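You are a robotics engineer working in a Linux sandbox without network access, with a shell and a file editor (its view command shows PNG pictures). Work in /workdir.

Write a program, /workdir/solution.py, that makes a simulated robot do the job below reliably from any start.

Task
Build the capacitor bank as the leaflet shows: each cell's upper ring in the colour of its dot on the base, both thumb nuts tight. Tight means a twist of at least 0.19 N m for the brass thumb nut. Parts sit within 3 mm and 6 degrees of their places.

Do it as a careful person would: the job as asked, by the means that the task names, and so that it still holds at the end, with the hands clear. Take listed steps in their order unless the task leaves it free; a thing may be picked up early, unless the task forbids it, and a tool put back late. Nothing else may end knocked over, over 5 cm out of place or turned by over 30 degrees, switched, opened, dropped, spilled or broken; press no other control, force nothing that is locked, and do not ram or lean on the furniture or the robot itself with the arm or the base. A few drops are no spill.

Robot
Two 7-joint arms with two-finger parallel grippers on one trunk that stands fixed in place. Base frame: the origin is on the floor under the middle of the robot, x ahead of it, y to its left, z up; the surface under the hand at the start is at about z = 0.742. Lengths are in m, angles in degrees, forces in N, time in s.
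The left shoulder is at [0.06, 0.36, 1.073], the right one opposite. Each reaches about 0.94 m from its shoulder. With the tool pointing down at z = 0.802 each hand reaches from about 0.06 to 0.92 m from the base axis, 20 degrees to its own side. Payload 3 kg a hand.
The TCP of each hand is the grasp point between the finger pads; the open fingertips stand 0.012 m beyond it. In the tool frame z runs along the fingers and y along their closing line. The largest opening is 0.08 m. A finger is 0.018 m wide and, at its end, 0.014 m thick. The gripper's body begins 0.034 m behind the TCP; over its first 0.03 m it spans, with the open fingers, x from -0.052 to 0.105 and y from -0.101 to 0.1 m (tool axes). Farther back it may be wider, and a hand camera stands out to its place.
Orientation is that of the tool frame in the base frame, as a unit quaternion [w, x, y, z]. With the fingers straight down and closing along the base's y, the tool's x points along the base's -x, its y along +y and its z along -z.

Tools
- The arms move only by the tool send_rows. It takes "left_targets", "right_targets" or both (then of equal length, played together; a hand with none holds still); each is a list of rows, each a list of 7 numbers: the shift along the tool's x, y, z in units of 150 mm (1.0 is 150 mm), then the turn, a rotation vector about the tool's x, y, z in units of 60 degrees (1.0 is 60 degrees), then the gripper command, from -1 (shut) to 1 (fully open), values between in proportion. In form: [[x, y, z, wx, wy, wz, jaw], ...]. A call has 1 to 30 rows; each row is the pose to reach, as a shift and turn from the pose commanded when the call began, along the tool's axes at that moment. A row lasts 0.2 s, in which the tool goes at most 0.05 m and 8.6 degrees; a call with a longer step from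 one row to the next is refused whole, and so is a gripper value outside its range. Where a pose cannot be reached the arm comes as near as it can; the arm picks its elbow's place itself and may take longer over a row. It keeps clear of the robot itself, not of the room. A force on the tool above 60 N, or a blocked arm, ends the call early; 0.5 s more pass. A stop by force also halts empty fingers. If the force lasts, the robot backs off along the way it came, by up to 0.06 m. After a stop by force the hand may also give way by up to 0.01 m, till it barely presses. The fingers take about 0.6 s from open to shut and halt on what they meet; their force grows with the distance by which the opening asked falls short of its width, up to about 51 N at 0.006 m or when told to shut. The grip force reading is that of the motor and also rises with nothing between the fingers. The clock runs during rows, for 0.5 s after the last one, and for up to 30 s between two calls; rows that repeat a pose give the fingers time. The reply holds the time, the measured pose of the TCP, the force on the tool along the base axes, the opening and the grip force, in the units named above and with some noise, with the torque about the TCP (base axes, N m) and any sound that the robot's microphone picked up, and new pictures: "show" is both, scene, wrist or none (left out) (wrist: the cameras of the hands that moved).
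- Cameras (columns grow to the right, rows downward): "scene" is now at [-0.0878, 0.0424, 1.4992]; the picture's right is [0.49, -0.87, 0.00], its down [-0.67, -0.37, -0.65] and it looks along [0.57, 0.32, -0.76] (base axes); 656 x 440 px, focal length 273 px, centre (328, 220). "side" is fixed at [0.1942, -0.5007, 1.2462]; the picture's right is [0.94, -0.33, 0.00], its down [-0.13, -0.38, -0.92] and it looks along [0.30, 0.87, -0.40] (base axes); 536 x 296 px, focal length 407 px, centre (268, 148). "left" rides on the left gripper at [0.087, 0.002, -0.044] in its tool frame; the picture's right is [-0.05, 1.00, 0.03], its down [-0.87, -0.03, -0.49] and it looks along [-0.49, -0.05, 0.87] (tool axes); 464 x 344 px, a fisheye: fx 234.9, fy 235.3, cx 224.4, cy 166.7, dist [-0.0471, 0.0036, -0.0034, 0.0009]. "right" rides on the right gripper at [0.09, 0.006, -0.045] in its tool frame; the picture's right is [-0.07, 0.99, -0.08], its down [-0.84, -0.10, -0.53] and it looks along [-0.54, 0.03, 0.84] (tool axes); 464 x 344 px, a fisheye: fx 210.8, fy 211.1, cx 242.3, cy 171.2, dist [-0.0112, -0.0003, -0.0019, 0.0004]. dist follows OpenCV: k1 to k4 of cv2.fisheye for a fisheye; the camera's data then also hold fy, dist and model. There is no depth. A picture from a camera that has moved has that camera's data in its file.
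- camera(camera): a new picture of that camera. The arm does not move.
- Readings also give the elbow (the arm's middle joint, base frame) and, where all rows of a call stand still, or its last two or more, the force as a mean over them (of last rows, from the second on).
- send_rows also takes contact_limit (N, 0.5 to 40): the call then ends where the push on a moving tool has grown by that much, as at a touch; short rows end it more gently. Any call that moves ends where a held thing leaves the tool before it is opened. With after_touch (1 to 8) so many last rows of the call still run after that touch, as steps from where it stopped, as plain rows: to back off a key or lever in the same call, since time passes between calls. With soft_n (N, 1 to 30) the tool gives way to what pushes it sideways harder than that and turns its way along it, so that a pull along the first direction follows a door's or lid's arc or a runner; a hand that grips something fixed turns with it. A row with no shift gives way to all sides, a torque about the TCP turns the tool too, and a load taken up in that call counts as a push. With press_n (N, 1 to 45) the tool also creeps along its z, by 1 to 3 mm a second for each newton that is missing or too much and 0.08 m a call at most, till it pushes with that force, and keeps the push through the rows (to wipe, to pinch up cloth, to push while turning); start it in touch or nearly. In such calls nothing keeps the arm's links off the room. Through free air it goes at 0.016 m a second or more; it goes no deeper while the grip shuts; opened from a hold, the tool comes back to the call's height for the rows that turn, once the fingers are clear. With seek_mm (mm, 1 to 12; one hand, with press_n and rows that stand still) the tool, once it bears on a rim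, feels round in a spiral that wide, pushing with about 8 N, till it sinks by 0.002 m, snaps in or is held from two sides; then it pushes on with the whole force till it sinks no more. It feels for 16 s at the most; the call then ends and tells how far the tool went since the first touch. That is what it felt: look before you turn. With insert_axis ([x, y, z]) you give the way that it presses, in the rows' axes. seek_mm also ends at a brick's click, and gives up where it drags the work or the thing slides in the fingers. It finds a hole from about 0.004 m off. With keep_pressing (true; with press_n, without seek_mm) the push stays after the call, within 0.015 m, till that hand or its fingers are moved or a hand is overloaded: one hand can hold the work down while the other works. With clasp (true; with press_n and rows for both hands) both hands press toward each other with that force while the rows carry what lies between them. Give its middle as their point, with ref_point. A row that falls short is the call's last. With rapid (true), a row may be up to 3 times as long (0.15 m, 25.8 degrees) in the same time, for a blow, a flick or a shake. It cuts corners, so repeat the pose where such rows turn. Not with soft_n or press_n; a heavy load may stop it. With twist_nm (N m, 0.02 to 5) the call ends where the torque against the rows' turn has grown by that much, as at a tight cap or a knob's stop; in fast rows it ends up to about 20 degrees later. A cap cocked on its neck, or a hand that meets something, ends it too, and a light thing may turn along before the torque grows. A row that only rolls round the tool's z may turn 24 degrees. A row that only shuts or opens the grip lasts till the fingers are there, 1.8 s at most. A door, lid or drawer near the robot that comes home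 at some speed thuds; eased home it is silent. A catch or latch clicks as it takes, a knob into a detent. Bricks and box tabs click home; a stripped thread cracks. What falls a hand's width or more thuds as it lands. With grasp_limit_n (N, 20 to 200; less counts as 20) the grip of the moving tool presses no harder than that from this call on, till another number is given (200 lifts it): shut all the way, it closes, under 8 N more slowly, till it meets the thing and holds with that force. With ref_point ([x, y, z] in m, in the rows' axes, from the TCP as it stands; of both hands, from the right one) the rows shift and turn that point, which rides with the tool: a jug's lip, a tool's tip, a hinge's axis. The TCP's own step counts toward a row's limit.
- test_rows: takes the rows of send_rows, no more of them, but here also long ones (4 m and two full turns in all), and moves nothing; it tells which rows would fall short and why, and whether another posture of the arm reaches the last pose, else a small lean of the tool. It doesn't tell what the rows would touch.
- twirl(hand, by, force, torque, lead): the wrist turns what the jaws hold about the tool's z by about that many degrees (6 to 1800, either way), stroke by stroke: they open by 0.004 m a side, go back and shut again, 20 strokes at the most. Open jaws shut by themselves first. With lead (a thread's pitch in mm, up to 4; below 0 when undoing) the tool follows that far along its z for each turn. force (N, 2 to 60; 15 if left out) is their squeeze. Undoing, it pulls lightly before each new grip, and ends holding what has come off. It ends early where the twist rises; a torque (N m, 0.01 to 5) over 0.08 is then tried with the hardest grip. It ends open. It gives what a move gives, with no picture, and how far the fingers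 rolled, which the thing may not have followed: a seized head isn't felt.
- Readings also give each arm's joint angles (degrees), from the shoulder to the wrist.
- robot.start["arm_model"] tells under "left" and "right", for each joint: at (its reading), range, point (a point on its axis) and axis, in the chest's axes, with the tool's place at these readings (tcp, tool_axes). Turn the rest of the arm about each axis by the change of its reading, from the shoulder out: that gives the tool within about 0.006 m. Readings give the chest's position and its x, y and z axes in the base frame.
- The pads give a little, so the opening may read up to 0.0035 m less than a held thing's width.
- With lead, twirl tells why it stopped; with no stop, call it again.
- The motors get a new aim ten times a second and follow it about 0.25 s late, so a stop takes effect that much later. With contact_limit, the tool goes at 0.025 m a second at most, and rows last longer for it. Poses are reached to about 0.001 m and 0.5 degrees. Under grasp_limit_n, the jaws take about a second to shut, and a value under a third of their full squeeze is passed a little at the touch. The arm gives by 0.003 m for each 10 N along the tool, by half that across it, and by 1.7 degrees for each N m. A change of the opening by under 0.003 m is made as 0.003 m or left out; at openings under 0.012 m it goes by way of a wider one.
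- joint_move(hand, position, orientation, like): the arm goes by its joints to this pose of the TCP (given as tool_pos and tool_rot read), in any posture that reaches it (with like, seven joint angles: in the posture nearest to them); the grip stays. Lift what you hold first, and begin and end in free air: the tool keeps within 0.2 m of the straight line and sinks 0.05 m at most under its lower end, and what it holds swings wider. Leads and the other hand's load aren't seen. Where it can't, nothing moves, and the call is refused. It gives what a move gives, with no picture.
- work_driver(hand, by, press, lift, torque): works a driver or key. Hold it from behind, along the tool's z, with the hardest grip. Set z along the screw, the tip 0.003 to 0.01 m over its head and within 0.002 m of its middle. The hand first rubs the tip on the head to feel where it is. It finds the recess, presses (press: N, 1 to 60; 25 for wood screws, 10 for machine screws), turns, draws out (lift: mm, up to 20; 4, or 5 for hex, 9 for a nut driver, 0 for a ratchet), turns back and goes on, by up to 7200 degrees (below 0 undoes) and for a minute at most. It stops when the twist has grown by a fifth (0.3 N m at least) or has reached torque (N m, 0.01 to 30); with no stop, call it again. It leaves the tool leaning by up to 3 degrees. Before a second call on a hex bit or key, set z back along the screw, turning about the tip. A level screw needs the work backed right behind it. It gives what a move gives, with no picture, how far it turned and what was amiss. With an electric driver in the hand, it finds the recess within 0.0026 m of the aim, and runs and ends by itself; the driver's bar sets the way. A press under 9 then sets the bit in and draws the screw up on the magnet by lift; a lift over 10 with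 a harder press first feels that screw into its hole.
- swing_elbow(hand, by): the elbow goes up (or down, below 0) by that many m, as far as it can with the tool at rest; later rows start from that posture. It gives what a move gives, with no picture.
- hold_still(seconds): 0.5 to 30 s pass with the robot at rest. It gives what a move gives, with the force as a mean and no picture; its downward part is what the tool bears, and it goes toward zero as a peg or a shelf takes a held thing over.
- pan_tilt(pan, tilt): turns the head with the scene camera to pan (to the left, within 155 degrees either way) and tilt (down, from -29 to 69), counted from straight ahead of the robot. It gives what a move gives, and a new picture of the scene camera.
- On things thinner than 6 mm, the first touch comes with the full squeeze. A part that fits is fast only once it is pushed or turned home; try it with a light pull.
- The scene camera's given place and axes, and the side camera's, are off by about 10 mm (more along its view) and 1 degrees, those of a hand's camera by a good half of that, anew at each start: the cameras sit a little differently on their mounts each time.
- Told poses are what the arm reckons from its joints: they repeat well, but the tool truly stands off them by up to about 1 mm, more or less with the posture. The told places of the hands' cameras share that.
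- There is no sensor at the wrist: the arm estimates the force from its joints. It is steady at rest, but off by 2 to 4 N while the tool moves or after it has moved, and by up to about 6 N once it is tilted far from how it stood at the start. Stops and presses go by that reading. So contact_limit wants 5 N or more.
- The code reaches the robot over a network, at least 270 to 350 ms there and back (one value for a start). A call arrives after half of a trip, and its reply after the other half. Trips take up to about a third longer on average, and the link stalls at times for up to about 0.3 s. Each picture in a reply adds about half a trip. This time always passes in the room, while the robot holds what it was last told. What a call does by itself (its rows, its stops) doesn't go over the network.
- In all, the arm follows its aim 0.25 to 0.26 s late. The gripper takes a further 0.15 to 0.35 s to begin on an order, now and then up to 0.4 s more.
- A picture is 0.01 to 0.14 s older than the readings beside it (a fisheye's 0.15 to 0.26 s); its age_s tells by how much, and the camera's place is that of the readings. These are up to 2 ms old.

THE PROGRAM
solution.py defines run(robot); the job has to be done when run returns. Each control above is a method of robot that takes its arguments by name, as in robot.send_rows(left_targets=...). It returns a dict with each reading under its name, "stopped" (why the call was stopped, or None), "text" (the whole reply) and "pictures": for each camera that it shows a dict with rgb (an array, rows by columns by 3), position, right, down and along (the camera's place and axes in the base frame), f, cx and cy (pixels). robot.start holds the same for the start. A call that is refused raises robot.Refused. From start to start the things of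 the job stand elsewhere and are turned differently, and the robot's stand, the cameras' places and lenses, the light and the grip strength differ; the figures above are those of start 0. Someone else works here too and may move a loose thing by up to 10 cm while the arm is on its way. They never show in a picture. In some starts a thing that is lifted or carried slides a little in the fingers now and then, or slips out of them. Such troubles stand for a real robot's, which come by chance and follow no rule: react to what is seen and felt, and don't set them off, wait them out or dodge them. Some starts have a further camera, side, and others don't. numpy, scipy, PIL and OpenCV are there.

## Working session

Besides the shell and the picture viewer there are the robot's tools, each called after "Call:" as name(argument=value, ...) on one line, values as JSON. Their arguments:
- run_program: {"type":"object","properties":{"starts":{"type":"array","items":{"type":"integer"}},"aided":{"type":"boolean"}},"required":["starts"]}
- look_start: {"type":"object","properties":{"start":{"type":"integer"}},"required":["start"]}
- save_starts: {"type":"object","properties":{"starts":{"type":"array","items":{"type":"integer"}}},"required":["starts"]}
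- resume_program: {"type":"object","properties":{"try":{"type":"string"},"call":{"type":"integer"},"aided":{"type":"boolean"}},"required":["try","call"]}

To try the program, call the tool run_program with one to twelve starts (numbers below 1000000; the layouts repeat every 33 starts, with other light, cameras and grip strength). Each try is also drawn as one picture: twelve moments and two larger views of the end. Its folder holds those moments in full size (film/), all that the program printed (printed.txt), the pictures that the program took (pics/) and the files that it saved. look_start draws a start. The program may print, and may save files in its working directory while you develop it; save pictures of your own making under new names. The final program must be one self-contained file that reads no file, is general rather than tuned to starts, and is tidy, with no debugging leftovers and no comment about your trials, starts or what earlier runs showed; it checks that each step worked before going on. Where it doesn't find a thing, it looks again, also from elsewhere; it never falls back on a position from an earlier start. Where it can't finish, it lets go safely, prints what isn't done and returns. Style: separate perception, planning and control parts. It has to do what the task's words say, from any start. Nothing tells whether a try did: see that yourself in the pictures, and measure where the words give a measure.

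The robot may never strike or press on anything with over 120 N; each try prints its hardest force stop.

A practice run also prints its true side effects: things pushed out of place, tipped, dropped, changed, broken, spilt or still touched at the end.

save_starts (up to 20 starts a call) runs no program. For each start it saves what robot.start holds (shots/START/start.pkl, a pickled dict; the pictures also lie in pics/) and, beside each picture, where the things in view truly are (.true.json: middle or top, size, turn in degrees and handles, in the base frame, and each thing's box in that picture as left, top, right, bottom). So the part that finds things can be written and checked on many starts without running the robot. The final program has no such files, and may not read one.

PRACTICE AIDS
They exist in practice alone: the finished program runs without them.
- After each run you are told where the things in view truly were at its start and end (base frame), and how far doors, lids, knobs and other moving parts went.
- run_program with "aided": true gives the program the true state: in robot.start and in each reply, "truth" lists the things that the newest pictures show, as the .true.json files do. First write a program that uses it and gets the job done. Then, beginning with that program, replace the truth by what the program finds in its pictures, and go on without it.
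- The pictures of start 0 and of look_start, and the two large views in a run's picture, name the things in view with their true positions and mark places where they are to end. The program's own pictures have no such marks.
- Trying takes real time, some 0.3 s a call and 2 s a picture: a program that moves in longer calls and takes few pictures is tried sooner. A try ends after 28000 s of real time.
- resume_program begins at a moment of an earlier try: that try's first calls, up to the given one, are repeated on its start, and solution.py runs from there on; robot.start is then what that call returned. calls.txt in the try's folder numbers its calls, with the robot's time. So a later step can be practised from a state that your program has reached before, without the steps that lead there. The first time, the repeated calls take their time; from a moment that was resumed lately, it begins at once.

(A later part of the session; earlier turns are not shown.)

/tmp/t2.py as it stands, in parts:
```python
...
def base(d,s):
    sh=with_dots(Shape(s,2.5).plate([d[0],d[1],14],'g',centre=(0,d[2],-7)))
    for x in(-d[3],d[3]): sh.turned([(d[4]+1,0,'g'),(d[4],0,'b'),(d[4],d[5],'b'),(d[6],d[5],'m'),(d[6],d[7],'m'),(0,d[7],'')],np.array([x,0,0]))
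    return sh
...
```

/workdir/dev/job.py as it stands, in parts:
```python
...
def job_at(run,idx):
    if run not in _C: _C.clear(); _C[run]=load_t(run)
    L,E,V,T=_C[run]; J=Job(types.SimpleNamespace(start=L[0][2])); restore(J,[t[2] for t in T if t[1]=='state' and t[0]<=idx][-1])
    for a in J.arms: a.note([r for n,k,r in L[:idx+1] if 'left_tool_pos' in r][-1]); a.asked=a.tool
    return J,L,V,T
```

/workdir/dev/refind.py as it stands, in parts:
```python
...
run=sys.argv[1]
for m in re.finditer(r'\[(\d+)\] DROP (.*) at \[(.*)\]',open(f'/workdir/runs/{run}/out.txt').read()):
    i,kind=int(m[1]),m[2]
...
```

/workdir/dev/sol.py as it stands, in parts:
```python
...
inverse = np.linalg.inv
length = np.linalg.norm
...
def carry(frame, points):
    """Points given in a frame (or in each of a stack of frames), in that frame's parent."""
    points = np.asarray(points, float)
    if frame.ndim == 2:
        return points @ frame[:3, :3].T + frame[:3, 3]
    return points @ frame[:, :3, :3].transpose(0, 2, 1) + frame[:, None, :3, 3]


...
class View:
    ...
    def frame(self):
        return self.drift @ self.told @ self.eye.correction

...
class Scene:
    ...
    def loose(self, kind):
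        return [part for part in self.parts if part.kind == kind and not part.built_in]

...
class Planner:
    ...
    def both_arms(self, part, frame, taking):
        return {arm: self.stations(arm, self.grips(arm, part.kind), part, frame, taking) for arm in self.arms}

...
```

Call:
run_program(starts=[139,146,164,159,147,143,135,153,160,138,140,151])

```text
start 139: the program ran to its end; ended at 1702 s after 839 calls; force stops 0; side effects: none; picture: runs/029_start139/film.png
truly, at the start (base frame, m): blue cell middle [0.861, 0.201, 0.763], turned 125.0 degrees; blue cell middle [0.719, 0.089, 0.787], turned -90.0 degrees; blue cell middle [0.812, 0.102, 0.787], turned 21.0 degrees; blue cell middle [0.781, -0.166, 0.763], turned 34.0 degrees; blue cell middle [0.925, 0.156, 0.763], turned 157.0 degrees; blue cell middle [0.828, 0.01, 0.787], turned 67.0 degrees; copper link middle [0.441, -0.262, 0.764], turned -103.0 degrees; copper link middle [0.481, -0.286, 0.764], turned 60.0 degrees; copper link middle [0.531, -0.308, 0.764], turned -108.0 degrees; copper link middle [0.586, -0.323, 0.764], turned 59.0 degrees; copper link middle [0.632, -0.344, 0.764], turned 80.0 degrees; cell frame middle [0.605, -0.071, 0.751], turned -120.0 degrees; clamp bar middle [0.557, -0.002, 0.751], turned -114.0 degrees; red terminal post middle [0.584, -0.513, 0.757], turned -58.0 degrees; black terminal post middle [0.627, -0.48, 0.757], turned 109.0 degrees; brass thumb nut middle [0.441, -0.118, 0.753], turned -29.0 degrees
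truly, at the end (base frame, m): blue cell middle [0.651, -0.185, 0.797], turned 103.0 degrees; blue cell middle [0.67, -0.151, 0.797], turned 131.0 degrees; blue cell middle [0.708, -0.082, 0.797], turned 133.0 degrees; blue cell middle [0.727, -0.048, 0.797], turned -106.0 degrees; blue cell middle [0.689, -0.117, 0.797], turned 64.0 degrees; blue cell middle [0.632, -0.22, 0.797], turned 15.0 degrees; copper link middle [0.698, -0.099, 0.832], turned -120.0 degrees; copper link middle [0.661, -0.168, 0.832], turned 61.0 degrees; copper link middle [0.641, -0.202, 0.763], turned -119.0 degrees; copper link middle [0.679, -0.133, 0.763], turned 61.0 degrees; copper link middle [0.717, -0.065, 0.763], turned 60.0 degrees; cell frame middle [0.68, -0.134, 0.779], turned -119.0 degrees; clamp bar middle [0.679, -0.133, 0.838], turned -119.0 degrees; red terminal post middle [0.727, -0.047, 0.839], turned 24.0 degrees; black terminal post middle [0.632, -0.22, 0.84], turned 138.0 degrees; brass thumb nut middle [0.744, -0.017, 0.848], turned 176.0 degrees
the bank is built
cpu 389.5

start 146: the program ran to its end; ended at 1772 s after 840 calls; force stops 0; side effects: none; picture: runs/029_start146/film.png
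truly, at the start (base frame, m): blue cell middle [0.643, 0.458, 0.746], turned 103.0 degrees; blue cell middle [0.458, 0.313, 0.771], turned 155.0 degrees; blue cell middle [0.539, 0.363, 0.771], turned 152.0 degrees; blue cell middle [0.474, 0.465, 0.746], turned -25.0 degrees; blue cell middle [0.801, 0.457, 0.746], turned 157.0 degrees; blue cell middle [0.591, 0.284, 0.771], turned 58.0 degrees; copper link middle [0.479, -0.192, 0.747], turned -78.0 degrees; copper link middle [0.53, -0.187, 0.747], turned 97.0 degrees; copper link middle [0.575, -0.191, 0.747], turned -89.0 degrees; copper link middle [0.63, -0.181, 0.747], turned 109.0 degrees; copper link middle [0.674, -0.183, 0.747], turned 121.0 degrees; cell frame middle [0.508, 0.104, 0.734], turned -93.0 degrees; clamp bar middle [0.426, 0.06, 0.734], turned -85.0 degrees; red terminal post middle [0.695, -0.083, 0.74], turned 159.0 degrees; black terminal post middle [0.459, -0.314, 0.74], turned 119.0 degrees; brass thumb nut middle [0.586, -0.29, 0.736], turned 8.0 degrees
truly, at the end (base frame, m): blue cell middle [0.623, 0.02, 0.781], turned 18.0 degrees; blue cell middle [0.627, -0.02, 0.781], turned -60.0 degrees; blue cell middle [0.613, 0.138, 0.781], turned 114.0 degrees; blue cell middle [0.609, 0.177, 0.781], turned -35.0 degrees; blue cell middle [0.616, 0.099, 0.781], turned -35.0 degrees; blue cell middle [0.62, 0.06, 0.781], turned 32.0 degrees; copper link middle [0.618, 0.079, 0.746], turned -85.0 degrees; copper link middle [0.625, 0.0, 0.746], turned 95.0 degrees; copper link middle [0.611, 0.158, 0.746], turned -85.0 degrees; copper link middle [0.621, 0.04, 0.816], turned 94.0 degrees; copper link middle [0.614, 0.119, 0.816], turned -87.0 degrees; cell frame middle [0.618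, 0.079, 0.763], turned -85.0 degrees; clamp bar middle [0.616, 0.079, 0.823], turned -85.0 degrees; red terminal post middle [0.609, 0.178, 0.823], turned 4.0 degrees; black terminal post middle [0.626, -0.02, 0.824], turned 86.0 degrees; brass thumb nut middle [0.629, -0.055, 0.833], turned -89.0 degrees
the bank is built
cpu 436.5

start 164: the program ran to its end; ended at 1870 s after 891 calls; force stops 0; side effects: none; picture: runs/029_start164/film.png
truly, at the start (base frame, m): blue cell middle [0.406, 0.53, 0.755], turned -112.0 degrees; blue cell middle [0.5, 0.36, 0.781], turned -73.0 degrees; blue cell middle [0.541, 0.452, 0.781], turned -103.0 degrees; blue cell middle [0.401, 0.339, 0.755], turned -9.0 degrees; blue cell middle [0.388, 0.438, 0.755], turned -146.0 degrees; blue cell middle [0.634, 0.414, 0.781], turned 98.0 degrees; copper link middle [0.482, -0.083, 0.754], turned 114.0 degrees; copper link middle [0.536, -0.074, 0.754], turned -106.0 degrees; copper link middle [0.586, -0.074, 0.754], turned -94.0 degrees; copper link middle [0.644, -0.072, 0.754], turned -95.0 degrees; copper link middle [0.698, -0.073, 0.754], turned -82.0 degrees; cell frame middle [0.494, 0.153, 0.743], turned -73.0 degrees; clamp bar middle [0.401, 0.129, 0.742], turned 104.0 degrees; red terminal post middle [0.617, -0.194, 0.749], turned -88.0 degrees; black terminal post middle [0.757, -0.121, 0.749], turned -3.0 degrees; brass thumb nut middle [0.826, -0.174, 0.745], turned 33.0 degrees
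truly, at the end (base frame, m): blue cell middle [0.592, 0.19, 0.792], turned -150.0 degrees; blue cell middle [0.635, 0.071, 0.792], turned 76.0 degrees; blue cell middle [0.606, 0.15, 0.792], turned 39.0 degrees; blue cell middle [0.62, 0.11, 0.792], turned 51.0 degrees; blue cell middle [0.562, 0.268, 0.792], turned -138.0 degrees; blue cell middle [0.577, 0.229, 0.792], turned -175.0 degrees; copper link middle [0.598, 0.17, 0.755], turned 110.0 degrees; copper link middle [0.613, 0.13, 0.829], turned -71.0 degrees; copper link middle [0.627, 0.091, 0.755], turned -69.0 degrees; copper link middle [0.569, 0.249, 0.755], turned -70.0 degrees; copper link middle [0.584, 0.209, 0.829], turned -70.0 degrees; cell frame middle [0.598, 0.17, 0.773], turned -70.0 degrees; clamp bar middle [0.597, 0.17, 0.836], turned 110.0 degrees; red terminal post middle [0.562, 0.269, 0.837], turned 8.0 degrees; black terminal post middle [0.635, 0.072, 0.837], turned -171.0 degrees; brass thumb nut middle [0.647, 0.037, 0.847], turned -162.0 degrees
the bank is built
cpu 386.1

start 159: the program ran to its end; ended at 1663 s after 776 calls; force stops 0; side effects: none; picture: runs/029_start159/film.png
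truly, at the start (base frame, m): blue cell middle [0.884, 0.351, 0.766], turned -73.0 degrees; blue cell middle [0.62, 0.276, 0.792], turned 18.0 degrees; blue cell middle [0.685, 0.358, 0.792], turned -18.0 degrees; blue cell middle [0.517, 0.322, 0.766], turned 70.0 degrees; blue cell middle [0.666, 0.451, 0.766], turned -79.0 degrees; blue cell middle [0.769, 0.295, 0.792], turned 49.0 degrees; copper link middle [0.51, -0.225, 0.765], turned -111.0 degrees; copper link middle [0.571, -0.209, 0.765], turned 90.0 degrees; copper link middle [0.618, -0.197, 0.765], turned -68.0 degrees; copper link middle [0.674, -0.187, 0.765], turned -65.0 degrees; copper link middle [0.728, -0.174, 0.765], turned 84.0 degrees; cell frame middle [0.55, 0.055, 0.752], turned -97.0 degrees; clamp bar middle [0.486, 0.07, 0.752], turned -96.0 degrees; red terminal post middle [0.828, -0.24, 0.759], turned 20.0 degrees; black terminal post middle [0.72, -0.08, 0.759], turned -143.0 degrees; brass thumb nut middle [0.506, -0.304, 0.754], turned 3.0 degrees
truly, at the end (base frame, m): blue cell middle [0.697, 0.162, 0.804], turned -158.0 degrees; blue cell middle [0.688, 0.118, 0.804], turned -130.0 degrees; blue cell middle [0.671, 0.033, 0.804], turned -30.0 degrees; blue cell middle [0.679, 0.076, 0.804], turned 147.0 degrees; blue cell middle [0.662, -0.01, 0.804], turned 178.0 degrees; blue cell middle [0.653, -0.053, 0.804], turned -10.0 degrees; copper link middle [0.683, 0.098, 0.842], turned -102.0 degrees; copper link middle [0.657, -0.031, 0.765], turned 78.0 degrees; copper link middle [0.675, 0.054, 0.765], turned 78.0 degrees; copper link middle [0.666, 0.012, 0.842], turned -101.0 degrees; copper link middle [0.692, 0.14, 0.765], turned 78.0 degrees; cell frame middle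 [0.675, 0.054, 0.784], turned -102.0 degrees; clamp bar middle [0.674, 0.055, 0.849], turned -102.0 degrees; red terminal post middle [0.697, 0.162, 0.85], turned 36.0 degrees; black terminal post middle [0.652, -0.053, 0.851], turned 85.0 degrees; brass thumb nut middle [0.644, -0.09, 0.861], turned 28.0 degrees
the bank is built
cpu 565.3

start 147: the program ran to its end; ended at 1773 s after 784 calls; force stops 0; side effects: none; picture: runs/029_start147/film.png
truly, at the start (base frame, m): blue cell middle [0.338, 0.363, 0.762], turned 160.0 degrees; blue cell middle [0.435, 0.327, 0.79], turned 37.0 degrees; blue cell middle [0.521, 0.394, 0.79], turned 88.0 degrees; blue cell middle [0.699, 0.437, 0.762], turned 28.0 degrees; blue cell middle [0.319, 0.282, 0.762], turned 92.0 degrees; blue cell middle [0.59, 0.31, 0.79], turned 51.0 degrees; copper link middle [0.362, -0.174, 0.76], turned 109.0 degrees; copper link middle [0.407, -0.178, 0.76], turned -73.0 degrees; copper link middle [0.457, -0.175, 0.76], turned -99.0 degrees; copper link middle [0.509, -0.169, 0.76], turned -72.0 degrees; copper link middle [0.558, -0.163, 0.76], turned -90.0 degrees; cell frame middle [0.419, 0.089, 0.748], turned -90.0 degrees; clamp bar middle [0.349, 0.072, 0.747], turned -90.0 degrees; red terminal post middle [0.499, -0.268, 0.755], turned 131.0 degrees; black terminal post middle [0.538, -0.337, 0.755], turned 49.0 degrees; brass thumb nut middle [0.621, -0.169, 0.75], turned 108.0 degrees
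truly, at the end (base frame, m): blue cell middle [0.515, 0.197, 0.801], turned -104.0 degrees; blue cell middle [0.52, 0.061, 0.801], turned -109.0 degrees; blue cell middle [0.523, -0.031, 0.801], turned -142.0 degrees; blue cell middle [0.521, 0.015, 0.801], turned 145.0 degrees; blue cell middle [0.518, 0.106, 0.801], turned -55.0 degrees; blue cell middle [0.518, 0.152, 0.801], turned 34.0 degrees; copper link middle [0.521, 0.038, 0.841], turned 92.0 degrees; copper link middle [0.517, 0.129, 0.841], turned -89.0 degrees; copper link middle [0.522, -0.008, 0.761], turned -88.0 degrees; copper link middle [0.519, 0.083, 0.761], turned -88.0 degrees; copper link middle [0.516, 0.174, 0.761], turned -88.0 degrees; cell frame middle [0.519, 0.083, 0.78], turned -88.0 degrees; clamp bar middle [0.519, 0.083, 0.849], turned -89.0 degrees; red terminal post middle [0.516, 0.197, 0.85], turned 174.0 degrees; black terminal post middle [0.523, -0.03, 0.85], turned 116.0 degrees; brass thumb nut middle [0.524, -0.071, 0.86], turned -5.0 degrees
the bank is built
cpu 399.8

start 143: the program ran to its end; ended at 1774 s after 786 calls; force stops 0; side effects: none; picture: runs/029_start143/film.png
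truly, at the start (base frame, m): blue cell middle [0.319, 0.464, 0.758], turned 111.0 degrees; blue cell middle [0.454, 0.5, 0.785], turned 134.0 degrees; blue cell middle [0.518, 0.587, 0.785], turned 148.0 degrees; blue cell middle [0.638, 0.33, 0.758], turned -23.0 degrees; blue cell middle [0.308, 0.554, 0.758], turned 122.0 degrees; blue cell middle [0.608, 0.525, 0.785], turned -137.0 degrees; copper link middle [0.482, -0.043, 0.756], turned -73.0 degrees; copper link middle [0.533, -0.02, 0.756], turned 105.0 degrees; copper link middle [0.588, -0.01, 0.756], turned -46.0 degrees; copper link middle [0.639, 0.013, 0.756], turned -50.0 degrees; copper link middle [0.681, 0.03, 0.756], turned -55.0 degrees; cell frame middle [0.436, 0.185, 0.744], turned 96.0 degrees; clamp bar middle [0.372, 0.134, 0.743], turned 97.0 degrees; red terminal post middle [0.541, -0.103, 0.751], turned 32.0 degrees; black terminal post middle [0.846, -0.062, 0.751], turned 50.0 degrees; brass thumb nut middle [0.763, -0.116, 0.746], turned -24.0 degrees
truly, at the end (base frame, m): blue cell middle [0.544, 0.259, 0.797], turned -36.0 degrees; blue cell middle [0.577, 0.126, 0.797], turned -106.0 degrees; blue cell middle [0.555, 0.215, 0.797], turned 93.0 degrees; blue cell middle [0.566, 0.17, 0.797], turned 148.0 degrees; blue cell middle [0.523, 0.347, 0.797], turned -171.0 degrees; blue cell middle [0.534, 0.303, 0.797], turned 89.0 degrees; copper link middle [0.528, 0.325, 0.757], turned -76.0 degrees; copper link middle [0.571, 0.148, 0.757], turned 104.0 degrees; copper link middle [0.55, 0.236, 0.757], turned -76.0 degrees; copper link middle [0.56, 0.192, 0.837], turned -77.0 degrees; copper link middle [0.539, 0.281, 0.837], turned -77.0 degrees; cell frame middle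 [0.55, 0.236, 0.776], turned 104.0 degrees; clamp bar middle [0.549, 0.236, 0.845], turned 104.0 degrees; red terminal post middle [0.522, 0.347, 0.846], turned -94.0 degrees; black terminal post middle [0.577, 0.126, 0.846], turned -137.0 degrees; brass thumb nut middle [0.513, 0.385, 0.856], turned -7.0 degrees
the bank is built
cpu 280.9

start 135: the program ran to its end; ended at 1590 s after 761 calls; force stops 0; side effects: none; picture: runs/029_start135/film.png
truly, at the start (base frame, m): blue cell middle [0.509, 0.338, 0.759], turned -35.0 degrees; blue cell middle [0.586, 0.286, 0.785], turned 32.0 degrees; blue cell middle [0.658, 0.355, 0.785], turned -156.0 degrees; blue cell middle [0.921, 0.258, 0.759], turned -13.0 degrees; blue cell middle [0.76, 0.168, 0.759], turned 9.0 degrees; blue cell middle [0.729, 0.285, 0.785], turned -74.0 degrees; copper link middle [0.439, -0.145, 0.76], turned -88.0 degrees; copper link middle [0.498, -0.158, 0.76], turned -90.0 degrees; copper link middle [0.543, -0.17, 0.76], turned 77.0 degrees; copper link middle [0.599, -0.181, 0.76], turned 90.0 degrees; copper link middle [0.656, -0.188, 0.76], turned 69.0 degrees; cell frame middle [0.546, 0.084, 0.746], turned -104.0 degrees; clamp bar middle [0.456, 0.107, 0.746], turned -99.0 degrees; red terminal post middle [0.383, -0.224, 0.753], turned 174.0 degrees; black terminal post middle [0.766, 0.011, 0.753], turned -146.0 degrees; brass thumb nut middle [0.641, -0.319, 0.748], turned -80.0 degrees
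truly, at the end (base frame, m): blue cell middle [0.651, 0.069, 0.795], turned -55.0 degrees; blue cell middle [0.648, 0.028, 0.795], turned -158.0 degrees; blue cell middle [0.639, -0.056, 0.796], turned -31.0 degrees; blue cell middle [0.66, 0.153, 0.795], turned 171.0 degrees; blue cell middle [0.643, -0.015, 0.796], turned 63.0 degrees; blue cell middle [0.656, 0.111, 0.795], turned 51.0 degrees; copper link middle [0.649, 0.048, 0.759], turned -95.0 degrees; copper link middle [0.653, 0.089, 0.832], turned -97.0 degrees; copper link middle [0.645, 0.006, 0.832], turned 84.0 degrees; copper link middle [0.641, -0.035, 0.759], turned 85.0 degrees; copper link middle [0.658, 0.131, 0.759], turned 84.0 degrees; cell frame middle [0.65, 0.048, 0.776], turned -96.0 degrees; clamp bar middle [0.648, 0.048, 0.839], turned -96.0 degrees; red terminal post middle [0.66, 0.153, 0.84], turned -72.0 degrees; black terminal post middle [0.639, -0.056, 0.84], turned 17.0 degrees; brass thumb nut middle [0.635, -0.093, 0.85], turned -41.0 degrees
the bank is built
cpu 476.7

start 153: the program ran to its end; ended at 1770 s after 796 calls; force stops 0; side effects: none; picture: runs/029_start153/film.png
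truly, at the start (base frame, m): blue cell middle [0.594, 0.571, 0.765], turned 154.0 degrees; blue cell middle [0.573, 0.426, 0.791], turned -54.0 degrees; blue cell middle [0.637, 0.505, 0.791], turned -154.0 degrees; blue cell middle [0.75, 0.368, 0.765], turned -128.0 degrees; blue cell middle [0.481, 0.495, 0.765], turned -103.0 degrees; blue cell middle [0.718, 0.443, 0.791], turned 30.0 degrees; copper link middle [0.599, -0.034, 0.764], turned -96.0 degrees; copper link middle [0.647, -0.027, 0.764], turned -99.0 degrees; copper link middle [0.705, -0.027, 0.764], turned -115.0 degrees; copper link middle [0.753, -0.015, 0.764], turned -83.0 degrees; copper link middle [0.807, -0.014, 0.764], turned 95.0 degrees; cell frame middle [0.59, 0.207, 0.752], turned -81.0 degrees; clamp bar middle [0.495, 0.209, 0.751], turned -84.0 degrees; red terminal post middle [0.559, -0.151, 0.759], turned 156.0 degrees; black terminal post middle [0.893, -0.17, 0.759], turned 71.0 degrees; brass thumb nut middle [0.616, -0.172, 0.754], turned -41.0 degrees
truly, at the end (base frame, m): blue cell middle [0.693, 0.221, 0.802], turned 168.0 degrees; blue cell middle [0.707, 0.094, 0.802], turned 73.0 degrees; blue cell middle [0.688, 0.264, 0.802], turned 146.0 degrees; blue cell middle [0.682, 0.306, 0.802], turned -80.0 degrees; blue cell middle [0.702, 0.136, 0.802], turned 58.0 degrees; blue cell middle [0.698, 0.179, 0.802], turned -22.0 degrees; copper link middle [0.695, 0.2, 0.765], turned -83.0 degrees; copper link middle [0.704, 0.116, 0.765], turned -83.0 degrees; copper link middle [0.685, 0.285, 0.765], turned -83.0 degrees; copper link middle [0.7, 0.158, 0.84], turned 95.0 degrees; copper link middle [0.69, 0.242, 0.839], turned -83.0 degrees; cell frame middle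 [0.695, 0.2, 0.782], turned -83.0 degrees; clamp bar middle [0.693, 0.2, 0.847], turned -83.0 degrees; red terminal post middle [0.681, 0.306, 0.847], turned 28.0 degrees; black terminal post middle [0.707, 0.095, 0.848], turned 150.0 degrees; brass thumb nut middle [0.678, 0.344, 0.857], turned -75.0 degrees
the bank is built
cpu 326.3

start 160: the program ran to its end; ended at 849 s after 368 calls; force stops 0; side effects: none; picture: runs/029_start160/film.png
truly, at the start (base frame, m): blue cell middle [0.642, 0.312, 0.762], turned -11.0 degrees; blue cell middle [0.738, 0.289, 0.789], turned -150.0 degrees; blue cell middle [0.809, 0.364, 0.789], turned 44.0 degrees; blue cell middle [0.759, 0.463, 0.762], turned -141.0 degrees; blue cell middle [0.891, 0.07, 0.762], turned -132.0 degrees; blue cell middle [0.887, 0.295, 0.789], turned 104.0 degrees; copper link middle [0.639, -0.186, 0.76], turned 94.0 degrees; copper link middle [0.686, -0.19, 0.76], turned -62.0 degrees; copper link middle [0.736, -0.187, 0.76], turned 105.0 degrees; copper link middle [0.788, -0.172, 0.76], turned -82.0 degrees; copper link middle [0.836, -0.172, 0.76], turned -67.0 degrees; cell frame middle [0.699, 0.076, 0.749], turned -100.0 degrees; clamp bar middle [0.637, 0.095, 0.748], turned -98.0 degrees; red terminal post middle [0.878, -0.271, 0.756], turned -67.0 degrees; black terminal post middle [0.77, -0.298, 0.756], turned -99.0 degrees; brass thumb nut middle [0.617, -0.267, 0.751], turned -132.0 degrees
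truly, at the end (base frame, m): blue cell middle [0.788, 0.001, 0.8], turned 128.0 degrees; blue cell middle [0.79, 0.045, 0.8], turned -6.0 degrees; blue cell middle [0.796, 0.131, 0.8], turned -90.0 degrees; blue cell middle [0.797, 0.175, 0.8], turned -112.0 degrees; blue cell middle [0.891, 0.069, 0.762], turned -132.0 degrees; blue cell middle [0.786, -0.041, 0.8], turned 56.0 degrees; copper link middle [0.796, 0.153, 0.762], turned -93.0 degrees; copper link middle [0.791, 0.067, 0.762], turned -93.0 degrees; copper link middle [0.787, -0.02, 0.762], turned 87.0 degrees; copper link middle [0.788, -0.172, 0.76], turned -82.0 degrees; copper link middle [0.836, -0.172, 0.76], turned -67.0 degrees; cell frame middle [0.792, 0.067, 0.78], turned -93.0 degrees; clamp bar middle [0.637, 0.095, 0.748], turned -98.0 degrees; red terminal post middle [0.878, -0.271, 0.756], turned -67.0 degrees; black terminal post middle [0.77, -0.298, 0.756], turned -99.0 degrees; brass thumb nut middle [0.617, -0.267, 0.751], turned -132.0 degrees
not done: cell 3, upper link 1, upper link 2, red post, black post, clamp bar, left thumb nut, right thumb nut, tightening the left thumb nut, tightening the right thumb nut
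cpu 230.9

start 138: the program ran to its end; ended at 1762 s after 868 calls; force stops 0; side effects: bank frame was dropped, not set down; picture: runs/029_start138/film.png
truly, at the start (base frame, m): blue cell middle [0.476, 0.75, 0.762], turned -64.0 degrees; blue cell middle [0.534, 0.608, 0.788], turned -25.0 degrees; blue cell middle [0.592, 0.69, 0.788], turned 168.0 degrees; blue cell middle [0.44, 0.625, 0.762], turned 5.0 degrees; blue cell middle [0.59, 0.793, 0.762], turned 104.0 degrees; blue cell middle [0.675, 0.635, 0.788], turned 161.0 degrees; copper link middle [0.553, 0.083, 0.763], turned -81.0 degrees; copper link middle [0.6, 0.098, 0.763], turned 94.0 degrees; copper link middle [0.653, 0.108, 0.763], turned -81.0 degrees; copper link middle [0.698, 0.126, 0.763], turned 80.0 degrees; copper link middle [0.741, 0.141, 0.763], turned -98.0 degrees; cell frame middle [0.536, 0.384, 0.75], turned -71.0 degrees; clamp bar middle [0.462, 0.275, 0.749], turned -80.0 degrees; red terminal post middle [0.855, 0.016, 0.756], turned -59.0 degrees; black terminal post middle [0.633, -0.004, 0.756], turned -162.0 degrees; brass thumb nut middle [0.54, 0.001, 0.752], turned -145.0 degrees
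truly, at the end (base frame, m): blue cell middle [0.638, 0.424, 0.799], turned 78.0 degrees; blue cell middle [0.679, 0.306, 0.799], turned -7.0 degrees; blue cell middle [0.652, 0.385, 0.799], turned -64.0 degrees; blue cell middle [0.666, 0.345, 0.799], turned -170.0 degrees; blue cell middle [0.611, 0.502, 0.799], turned -128.0 degrees; blue cell middle [0.625, 0.463, 0.799], turned -22.0 degrees; copper link middle [0.631, 0.443, 0.835], turned -71.0 degrees; copper link middle [0.645, 0.405, 0.762], turned 109.0 degrees; copper link middle [0.672, 0.326, 0.762], turned -71.0 degrees; copper link middle [0.618, 0.483, 0.762], turned -71.0 degrees; copper link middle [0.659, 0.366, 0.836], turned -71.0 degrees; cell frame middle [0.645, 0.404, 0.78], turned 109.0 degrees; clamp bar middle [0.644, 0.404, 0.842], turned -71.0 degrees; red terminal post middle [0.61, 0.503, 0.843], turned -151.0 degrees; black terminal post middle [0.679, 0.306, 0.844], turned 19.0 degrees; brass thumb nut middle [0.691, 0.271, 0.853], turned 65.0 degrees
the bank is built
cpu 417.3

start 140: the program ran to its end; ended at 1924 s after 941 calls; force stops 0; side effects: none; picture: runs/029_start140/film.png
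truly, at the start (base frame, m): blue cell middle [0.533, 0.769, 0.763], turned -32.0 degrees; blue cell middle [0.351, 0.609, 0.788], turned -82.0 degrees; blue cell middle [0.417, 0.679, 0.788], turned 16.0 degrees; blue cell middle [0.329, 0.773, 0.763], turned 65.0 degrees; blue cell middle [0.422, 0.774, 0.763], turned 96.0 degrees; blue cell middle [0.489, 0.615, 0.788], turned -174.0 degrees; copper link middle [0.307, 0.13, 0.763], turned -99.0 degrees; copper link middle [0.365, 0.145, 0.763], turned -73.0 degrees; copper link middle [0.415, 0.15, 0.763], turned -80.0 degrees; copper link middle [0.47, 0.162, 0.763], turned 118.0 degrees; copper link middle [0.525, 0.174, 0.763], turned -53.0 degrees; cell frame middle [0.378, 0.356, 0.751], turned -83.0 degrees; clamp bar middle [0.279, 0.367, 0.751], turned -94.0 degrees; red terminal post middle [0.643, 0.094, 0.757], turned -58.0 degrees; black terminal post middle [0.624, 0.017, 0.757], turned -68.0 degrees; brass thumb nut middle [0.486, 0.046, 0.753], turned 165.0 degrees
truly, at the end (base frame, m): blue cell middle [0.459, 0.51, 0.798], turned -57.0 degrees; blue cell middle [0.467, 0.309, 0.799], turned -70.0 degrees; blue cell middle [0.464, 0.39, 0.798], turned -5.0 degrees; blue cell middle [0.465, 0.35, 0.798], turned 34.0 degrees; blue cell middle [0.462, 0.43, 0.798], turned -25.0 degrees; blue cell middle [0.46, 0.47, 0.798], turned -67.0 degrees; copper link middle [0.465, 0.37, 0.834], turned -88.0 degrees; copper link middle [0.459, 0.49, 0.763], turned 92.0 degrees; copper link middle [0.466, 0.33, 0.763], turned -88.0 degrees; copper link middle [0.463, 0.41, 0.763], turned -88.0 degrees; copper link middle [0.461, 0.451, 0.834], turned 91.0 degrees; cell frame middle [0.463, 0.41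, 0.78], turned -88.0 degrees; clamp bar middle [0.462, 0.41, 0.84], turned -88.0 degrees; red terminal post middle [0.459, 0.511, 0.841], turned 1.0 degrees; black terminal post middle [0.467, 0.309, 0.842], turned 39.0 degrees; brass thumb nut middle [0.468, 0.274, 0.851], turned 165.0 degrees
the bank is built
cpu 452.9

start 151: the program ran to its end; ended at 1848 s after 782 calls; force stops 0; side effects: none; picture: runs/029_start151/film.png
truly, at the start (base frame, m): blue cell middle [0.476, 0.582, 0.749], turned -167.0 degrees; blue cell middle [0.38, 0.379, 0.776], turned 91.0 degrees; blue cell middle [0.442, 0.467, 0.776], turned -27.0 degrees; blue cell middle [0.697, 0.455, 0.749], turned 29.0 degrees; blue cell middle [0.405, 0.549, 0.749], turned 98.0 degrees; blue cell middle [0.531, 0.409, 0.776], turned 0.0 degrees; copper link middle [0.34, -0.108, 0.746], turned 107.0 degrees; copper link middle [0.386, -0.096, 0.746], turned -56.0 degrees; copper link middle [0.436, -0.084, 0.746], turned -82.0 degrees; copper link middle [0.486, -0.075, 0.746], turned 91.0 degrees; copper link middle [0.536, -0.061, 0.746], turned 69.0 degrees; cell frame middle [0.403, 0.147, 0.735], turned 100.0 degrees; clamp bar middle [0.326, 0.142, 0.734], turned -74.0 degrees; red terminal post middle [0.4, -0.229, 0.742], turned 8.0 degrees; black terminal post middle [0.65, -0.217, 0.742], turned -29.0 degrees; brass thumb nut middle [0.482, -0.199, 0.737], turned -98.0 degrees
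truly, at the end (base frame, m): blue cell middle [0.483, 0.197, 0.788], turned -179.0 degrees; blue cell middle [0.478, 0.242, 0.788], turned 62.0 degrees; blue cell middle [0.501, 0.063, 0.788], turned 94.0 degrees; blue cell middle [0.495, 0.108, 0.788], turned 28.0 degrees; blue cell middle [0.472, 0.286, 0.788], turned -50.0 degrees; blue cell middle [0.49, 0.152, 0.788], turned -36.0 degrees; copper link middle [0.498, 0.085, 0.748], turned 97.0 degrees; copper link middle [0.486, 0.175, 0.748], turned -82.0 degrees; copper link middle [0.48, 0.219, 0.827], turned -83.0 degrees; copper link middle [0.492, 0.13, 0.827], turned 96.0 degrees; copper link middle [0.475, 0.264, 0.748], turned 97.0 degrees; cell frame middle [0.486, 0.175, 0.767], turned 97.0 degrees; clamp bar middle [0.486, 0.175, 0.835], turned -83.0 degrees; red terminal post middle [0.472, 0.287, 0.836], turned 177.0 degrees; black terminal post middle [0.501, 0.064, 0.836], turned 49.0 degrees; brass thumb nut middle [0.506, 0.025, 0.846], turned 133.0 degrees
the bank is built
cpu 615.8
```

```bash
cd /workdir; grep -E 'trouble|giving|STOP|REFUSED|heard|left out' runs/029_*/out.txt | grep -v 'it sank' | sed -E 's#runs/0..._?start##; s#/out.txt##' | cut -c1-130; echo; grep -v '~' runs/029_start160/out.txt | tail -42 | cut -c1-130
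```

```text
135:   [443] joint_move REFUSED it found no way there; nothing moved
138:   [171] send_rows STOP stopped in row 11 (left hand): the held thing left the tool
138:   [171] KEY heard: thud
138:trouble: the frame has slipped
138:   [195] joint_move STOP stopped (left hand): the held thing left the tool
138:trouble: the left arm stopped on its way: stopped (left hand): the held thing left the tool; the commanded pose is now the mea
138:   [224] joint_move REFUSED it found no way there; nothing moved
140:   [197] joint_move REFUSED it found no way there; nothing moved
140:   [528] joint_move STOP stopped (left hand): the held thing left the tool
140:   [528] KEY heard: thud
140:trouble: the left arm stopped on its way: stopped (left hand): the held thing left the tool; the commanded pose is now the mea
140:trouble: the nut is not where it was
140:trouble: no nut can be brought into its place
143:trouble: the fingers did not get round the link
147:trouble: the cell has slid too far in the fingers
151:trouble: the fingers did not get round the cell
153:   [409] joint_move REFUSED it found no way there; nothing moved
160:   [156] joint_move REFUSED it found no way there; nothing moved
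160:   [256] joint_move REFUSED it found no way there; nothing moved
160:trouble: no cell can be brought into its place
160:trouble: no cell can be brought into its place
160:giving up: no cell can be brought into its place
164:   [239] joint_move REFUSED it found no way there; nothing moved
164:trouble: the cell has slid too far in the fingers
164:   [582] joint_move STOP stopped (right hand): the held thing left the tool
164:   [582] KEY heard: thud
164:trouble: the right arm stopped on its way: stopped (right hand): the held thing left the tool; the commanded pose is now the m
164:   [583] send_rows STOP stopped in row 1 (right hand): the held thing left the tool

left hand: frame to cell frame
   [181] t=356 cost 0.6 at [698.72  76.52 749.61] tilt 0/0 grip [0.   0.   8.87]
   [188] grip 51.3 51.4 10.0
   [197] sink [ 0.5 -0.  75.6] False miss [ 0.4 77.   0.3]
   [199] sink [ 0.  -0.1  0.3] False miss [0.4 1.1 0.2]
   [207] cell frame [ 0.2 -0.   0.2] [ 0.1 -0.1 -0. ]
left hand: cell to cell 5
   [207] t=407 cost 2.7 at [641.61 312.07 762.99] tilt 35/55 grip [-1.64  0.   27.9 ]
   [214] grip 35.1 36.0 14.0
   [223] sink [-0.1 -0.3  0.3] False miss [0.1 0.2 0.4]
   [231] cell 5 [1.2 0.  0. ] [1.1 0.3 0. ]
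left hand: cell to a free spot
   [231] t=477 cost 12.9 at [758.22 462.64 762.99] tilt 12/12 grip [-1.22 -3.76 -0.62]
   [239] grip 72.3 73.6 14.0
left hand: cell to cell 1
   [246] t=548 cost 3.3 at [697.68  22.39 762.99] tilt 27/65 grip [ 1.81  0.   27.6 ]
   [253] grip 35.1 36.0 10.0
   [256] joint_move REFUSED it found no way there; nothing moved
   [263] sink [ 0.4 -0.5  1.4] False miss [0.5 1.2 0.2]
   [271] cell 1 [0.1 0.  0. ] [-0.  -0.1  0. ]
left hand: cell to cell 4
   [271] t=617 cost 0.3 at [738.36 289.08 788.72] tilt 0/0 grip [  0.     0.   -20.58]
   [278] grip 35.4 36.0 14.0
   [287] sink [-0.1 -0.2  0.8] False miss [0.2 0.7 0.1]
   [295] cell 4 [0.9 0.  0. ] [ 0.8 -0.4 -0. ]
left hand: cell to cell 2
   [295] t=677 cost 0.4 at [809.19 364.42 788.69] tilt 0/0 grip [  0.     0.   -20.58]
   [302] grip 35.7 36.0 14.0
   [311] sink [ 0.2 -0.4  1.3] False miss [0.5 0.7 0.2]
   [319] cell 2 [ 0.7 -0.   0. ] [ 0.5 -0.5  0. ]
left hand: cell to cell 6
   [319] t=738 cost 0.8 at [885.87 295.48 789.1 ] tilt 15/15 grip [  0.52   0.   -28.68]
   [326] grip 34.8 36.0 14.0
   [335] sink [ 0.5 -0.3 -0.1] False miss [0.4 0.2 0.1]
   [343] cell 6 [ 0.5 -0.   0. ] [ 0.2 -0.5  0. ]
trouble: no cell can be brought into its place
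   [355] bank [-0.4  0.3 -0.5] 0.68 3
trouble: no cell can be brought into its place
   [367] bank [ 0.2  0.  -0.2] 0.72 3
giving up: no cell can be brought into its place
not done: cell 3, upper link 1, upper link 2, red post, black post, clamp bar, left thumb nut, right thumb nut, tightening the lef
cpu 230.9
```

View /workdir/runs/029_start160/film.png

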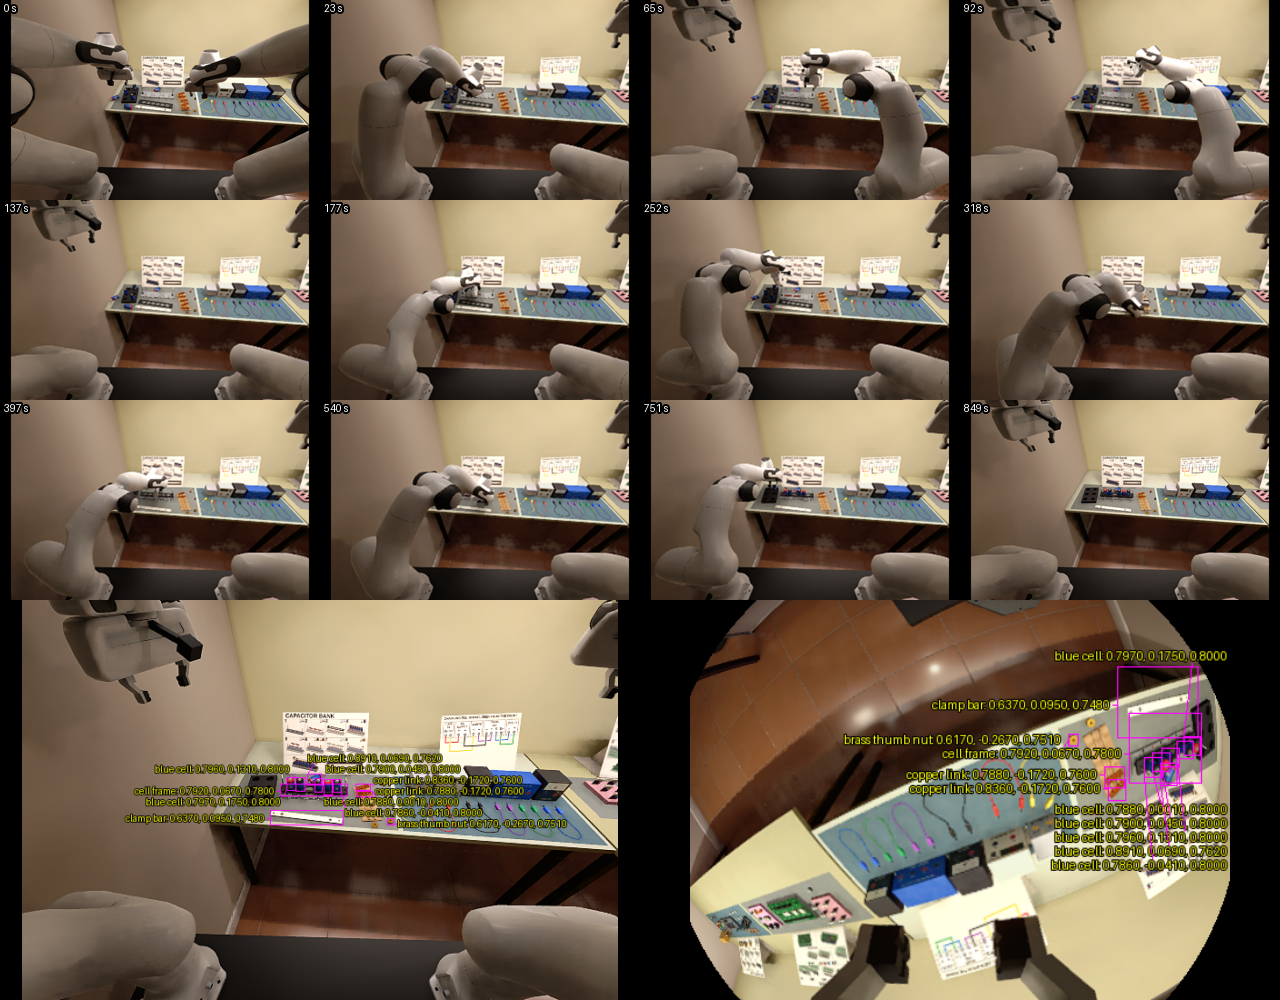

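```bash
cd /workdir && export OMP_NUM_THREADS=1 OPENBLAS_NUM_THREADS=1 && cat dev/why.py; cat > dev/x160.py <<'E'
from why import *
for idx in (181,207,231):
    J,L,V,T=job_at('029_start160',idx); S=J.scene; P=J.planner
    p=min(S.loose('cell'),key=lambda p:length(p.frame[:2,3]-[.891,.07]))
    st=P.both_arms(p,p.frame,True)
    print(idx,p.frame[:3,3]*1e3,carry(inverse(S.base),p.frame[:3,3])*1e3,'base',S.base[:3,3]*1e3,[(a.side,round(s.costs.min(),1),np.isfinite(s.costs).sum()) for a,s in st.items()], S.fixtures['leaflet'].half, (inverse(S.mat)@S.fixtures['leaflet'].frame)[:3,3])
E
python3 dev/x160.py; grep -v '~' runs/029_start160/out.txt | head -24 | cut -c1-130;  grep -v '~' runs/023_start94/out.txt | grep -A1 'cell to' | head -12 | cut -c1-130
```

```text
import sys; sys.path.insert(0,'/workdir/dev')
from tplan2 import *
np.set_printoptions(suppress=True,precision=1,linewidth=200)
def fill(J,n):
    for step in J.steps[:n]:
        for s in step:
            if s.part is None: p=J.scene.loose(s.kind)[0]; p.frame=s.pose(J.scene); p.built_in=True; s.part=p
def why(J,part,frame=None):
    P=J.planner; frame=part.frame if frame is None else frame
    for arm in J.arms:
      for w in sorted({g.width for g in P.grips(arm,part.kind)}):
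        gs=[g for g in P.grips(arm,part.kind) if g.width==w]; spins=pose(rotation=turn(Z,np.arange(0,360,180 if part.kind in PLATES else 10)))
        t=(frame@spins@np.array([g.tool for g in gs])[:,None]).reshape(-1,4,4); so=P.obstacles(part)
        t=t[angle_between(t[:,:3,2],-Z)<66]; print(arm.side,len(t),end=' ')
        for name,f in (('reach',lambda t:-arm.kinematics.shortfall(t)),('fing',lambda t:clearance(so,shifted(t,1.5*MM*Z),finger_balls(w+GAPS[-1]))-.2*MM),('palm',lambda t:clearance(so,t,PALM)-1.5*MM),('gap',lambda t:finger_gaps(so,t,w)),('ik',lambda t:arm.kinematics.solve(t)[1]*MM),('links',lambda t:ball_clearance(so,*arm.kinematics.link_balls(arm.kinematics.solve(t)[0]))-3*MM),('up',lambda t:np.isfinite(P.posture_costs(arm,shifted(t,.1*Z),so,3*MM)[0])*MM)):
            if len(t): c=f(t); t=t[c>0]; print(name,len(t),'(%.1f)'%(c.max()*1e3),end=' ')
        print()
def where(J):
    S=J.scene; print('base',S.base[:3,3]*1e3,round(heading(S.base[:3,0])),round(S.scale,3),'on mat',carry(inverse(S.mat),S.base[:3,3])*1e3)
    for p in S.parts:
        if not p.built_in: print(' ',p.kind,carry(inverse(S.base),p.frame[:3,3])*1e3,'tilt %.0f'%angle_between(p.frame[:3,2],Z))
181 [890.7  70.4 763. ] [-8.9 98.9  3.6] base [791.4  66.8 759.4] [('left', np.float64(1.3), np.int64(18)), ('right', np.float64(inf), np.int64(0))] (np.float64(0.22600000000000003), np.float64(0.16272000000000003), 0.08) [0.  0.3 0.1]
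207 [890.7  70.4 763. ] [-8.9 98.9  3.6] base [791.4  66.8 759.4] [('left', np.float64(inf), np.int64(0)), ('right', np.float64(inf), np.int64(0))] (np.float64(0.22600000000000003), np.float64(0.16272000000000003), 0.08) [0.  0.3 0.1]
231 [890.7  70.4 763. ] [-9.  98.8  3.6] base [791.5  66.7 759.4] [('left', np.float64(inf), np.int64(0)), ('right', np.float64(inf), np.int64(0))] (np.float64(0.22600000000000003), np.float64(0.16272000000000003), 0.08) [0.  0.3 0.1]
left hand: link to lower link 2
   [80] t=110 cost 2.7 at [ 685.63 -189.7   760.87] tilt 20/20 grip [ 0.    0.   11.57]
   [88] grip 19.5 20.3 14.0
   [97] sink [ 0.4 -0.1  2.3] False miss [1.4 3.8 3.1]
   [98] send_rows STOP stopped in row 3 (left hand): it sank and bears again, or is held from two sides
   [98] KEY the left tool went since the first touch: [0.0003, 0.0006, -0.0024]
   [100] sink [ 1.   0.8 -0.3] False miss [ 0.6 -0.2  0.7]
   [116] lower link 2 [ 0.7 -0.   0.1] [-0.4 -0.6 -0. ]
left hand: link to lower link 1
   [116] t=206 cost 2.1 at [ 637.96 -185.53  759.76] tilt 0/0 grip [0.   0.   9.21]
   [123] grip 19.5 20.3 14.0
   [132] sink [ 0.1 -0.2  0.7] False miss [0.4 0.5 0.1]
   [140] lower link 1 [0.6 0.  0.1] [-0.5 -0.3  0. ]
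right hand: link to a free spot
   [140] t=257 cost 5.0 at [ 735.27 -186.17  760.42] tilt 0/0 grip [0.   0.   9.21]
   [148] grip 19.5 20.3 14.0
left hand: link to lower link 3
   [155] t=299 cost 3.0 at [ 628.31 -102.57  748.07] tilt 20/20 grip [ 0.    0.   11.57]
   [156] joint_move REFUSED it found no way there; nothing moved
   [164] grip 19.5 20.3 14.0
   [173] sink [ 0.3 -0.3 -0.2] False miss [ 0.5 -0.   0.1]
   [181] lower link 3 [ 0.4 -0.   0.1] [ 0.2 -0.4 -0. ]
left hand: frame to cell frame
   [181] t=356 cost 0.6 at [698.72  76.52 749.61] tilt 0/0 grip [0.   0.   8.87]
left hand: cell to cell 5
   [189] t=364 cost 2.6 at [642.72 312.66 762.47] tilt 35/55 grip [-1.64  0.   27.89]
--
left hand: cell to cell 1
   [213] t=435 cost 11.4 at [892.43  70.69 762.47] tilt 35/55 grip [-5.73  0.    4.02]
--
left hand: cell to a free spot
   [241] t=541 cost 17.0 at [759.14 463.47 762.47] tilt 19/25 grip [  8.85   0.54 -22.13]
--
left hand: cell to cell 3
   [255] t=613 cost 2.9 at [682.11 -67.34 762.47] tilt 35/55 grip [-1.64  0.   27.89]
--
```

```bash
cd /workdir && export OMP_NUM_THREADS=1 OPENBLAS_NUM_THREADS=1 && awk '/frame to cell frame/{f=1} /cell to/{f=0} f' runs/029_start138/out.txt | grep -v '~see\|~base' | cut -c1-130 | head -40; python3 dev/calls.py 029_start138 168 172; python3 dev/calls.py 029_start138 190 196; python3 dev/show.py 029_start138 raw k=1 c=3 168 175 190 194 199 214
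```

```text
left hand: frame to cell frame
   [163] t=318 cost 0.2 at [535.96 383.62 750.51] tilt 0/0 grip [0.   0.   9.04]
   [170] grip 49.2 49.6 14.0
   [171] send_rows STOP stopped in row 11 (left hand): the held thing left the tool
   [171] KEY heard: thud
      [172] ~kept frame d [-0.1  0.   0. ] r [ 0.2  0.1 -0. ] sup 0.15 0.00
      [172] ~held frame d [ 0.  -0.1 -0. ] r [0.  0.2 0. ] sup 0.15 0.00
trouble: the frame has slipped
   [185] bank [-0.1 -0.8 -0.4] 0.80 5
left hand: frame to cell frame
   [185] t=360 cost 0.9 at [535.98 383.49 750.51] tilt 0/0 grip [0.   0.   9.04]
   [192] grip 49.2 49.6 14.0
      [194] ~kept frame d [ 0.5  0.2 -0.1] r [-0.1 -0.2 -0.2] sup 0.88 0.00
      [194] ~held frame d [-0.   0.6  0.1] r [-0.2 -0.1  0.2] sup 0.88 0.00
   [195] joint_move STOP stopped (left hand): the held thing left the tool
trouble: the left arm stopped on its way: stopped (left hand): the held thing left the tool; the commanded pose is now the measure
   [208] bank [ 0.3  0.2 -1. ] 0.58 5
   [214] cell frame [0.2 0.  0.2] [ 0.2 -0.1  0. ]
169 send_ l [8, 8] t335 p[536.9 383.6 759.8] yaw-71 z[0. -0.2] F[0.9 1.2 -2.8] w64.0 
170 send_ l [3] t337 p[536.9 383.6 759.8] yaw-71 z[0. -0.2] F[0.2 1.9 -2.7] w49.2 
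171 send_ l [11] t340 p[536.9 384.6 901.2] yaw-71 z[0.1 -0.1] F[0.7 2.4 -1.8] w24.8 stopped in row 11 (left hand): the held thing left
191 send_ l [8, 8] t384 p[537.2 383.8 759.7] yaw-70 z[-0.1 0.1] F[1.3 1.1 -0.1] w64.0 
192 send_ l [3] t386 p[537.2 383.7 759.9] yaw-70 z[-0.2 -0.] F[1.4 0.9 0.1] w49.2 
193 send_ l [11] t389 p[536.4 384.2 901.4] yaw-70 z[-0.1 0.1] F[-0.1 1.2 -2.3] w49.2 
195 joint l [] t395 p[644.5 405.7 901.6] yaw109 z[0.1 -0.1] F[-0.8 1.2 -0.2] w0.0 stopped (left hand): the held thing left the tool;
196 send_ l [7] t397 p[644.2 405.6 926.5] yaw109 z[0.1 -0.1] F[1.3 -0.1 -2.] w0.0 
```

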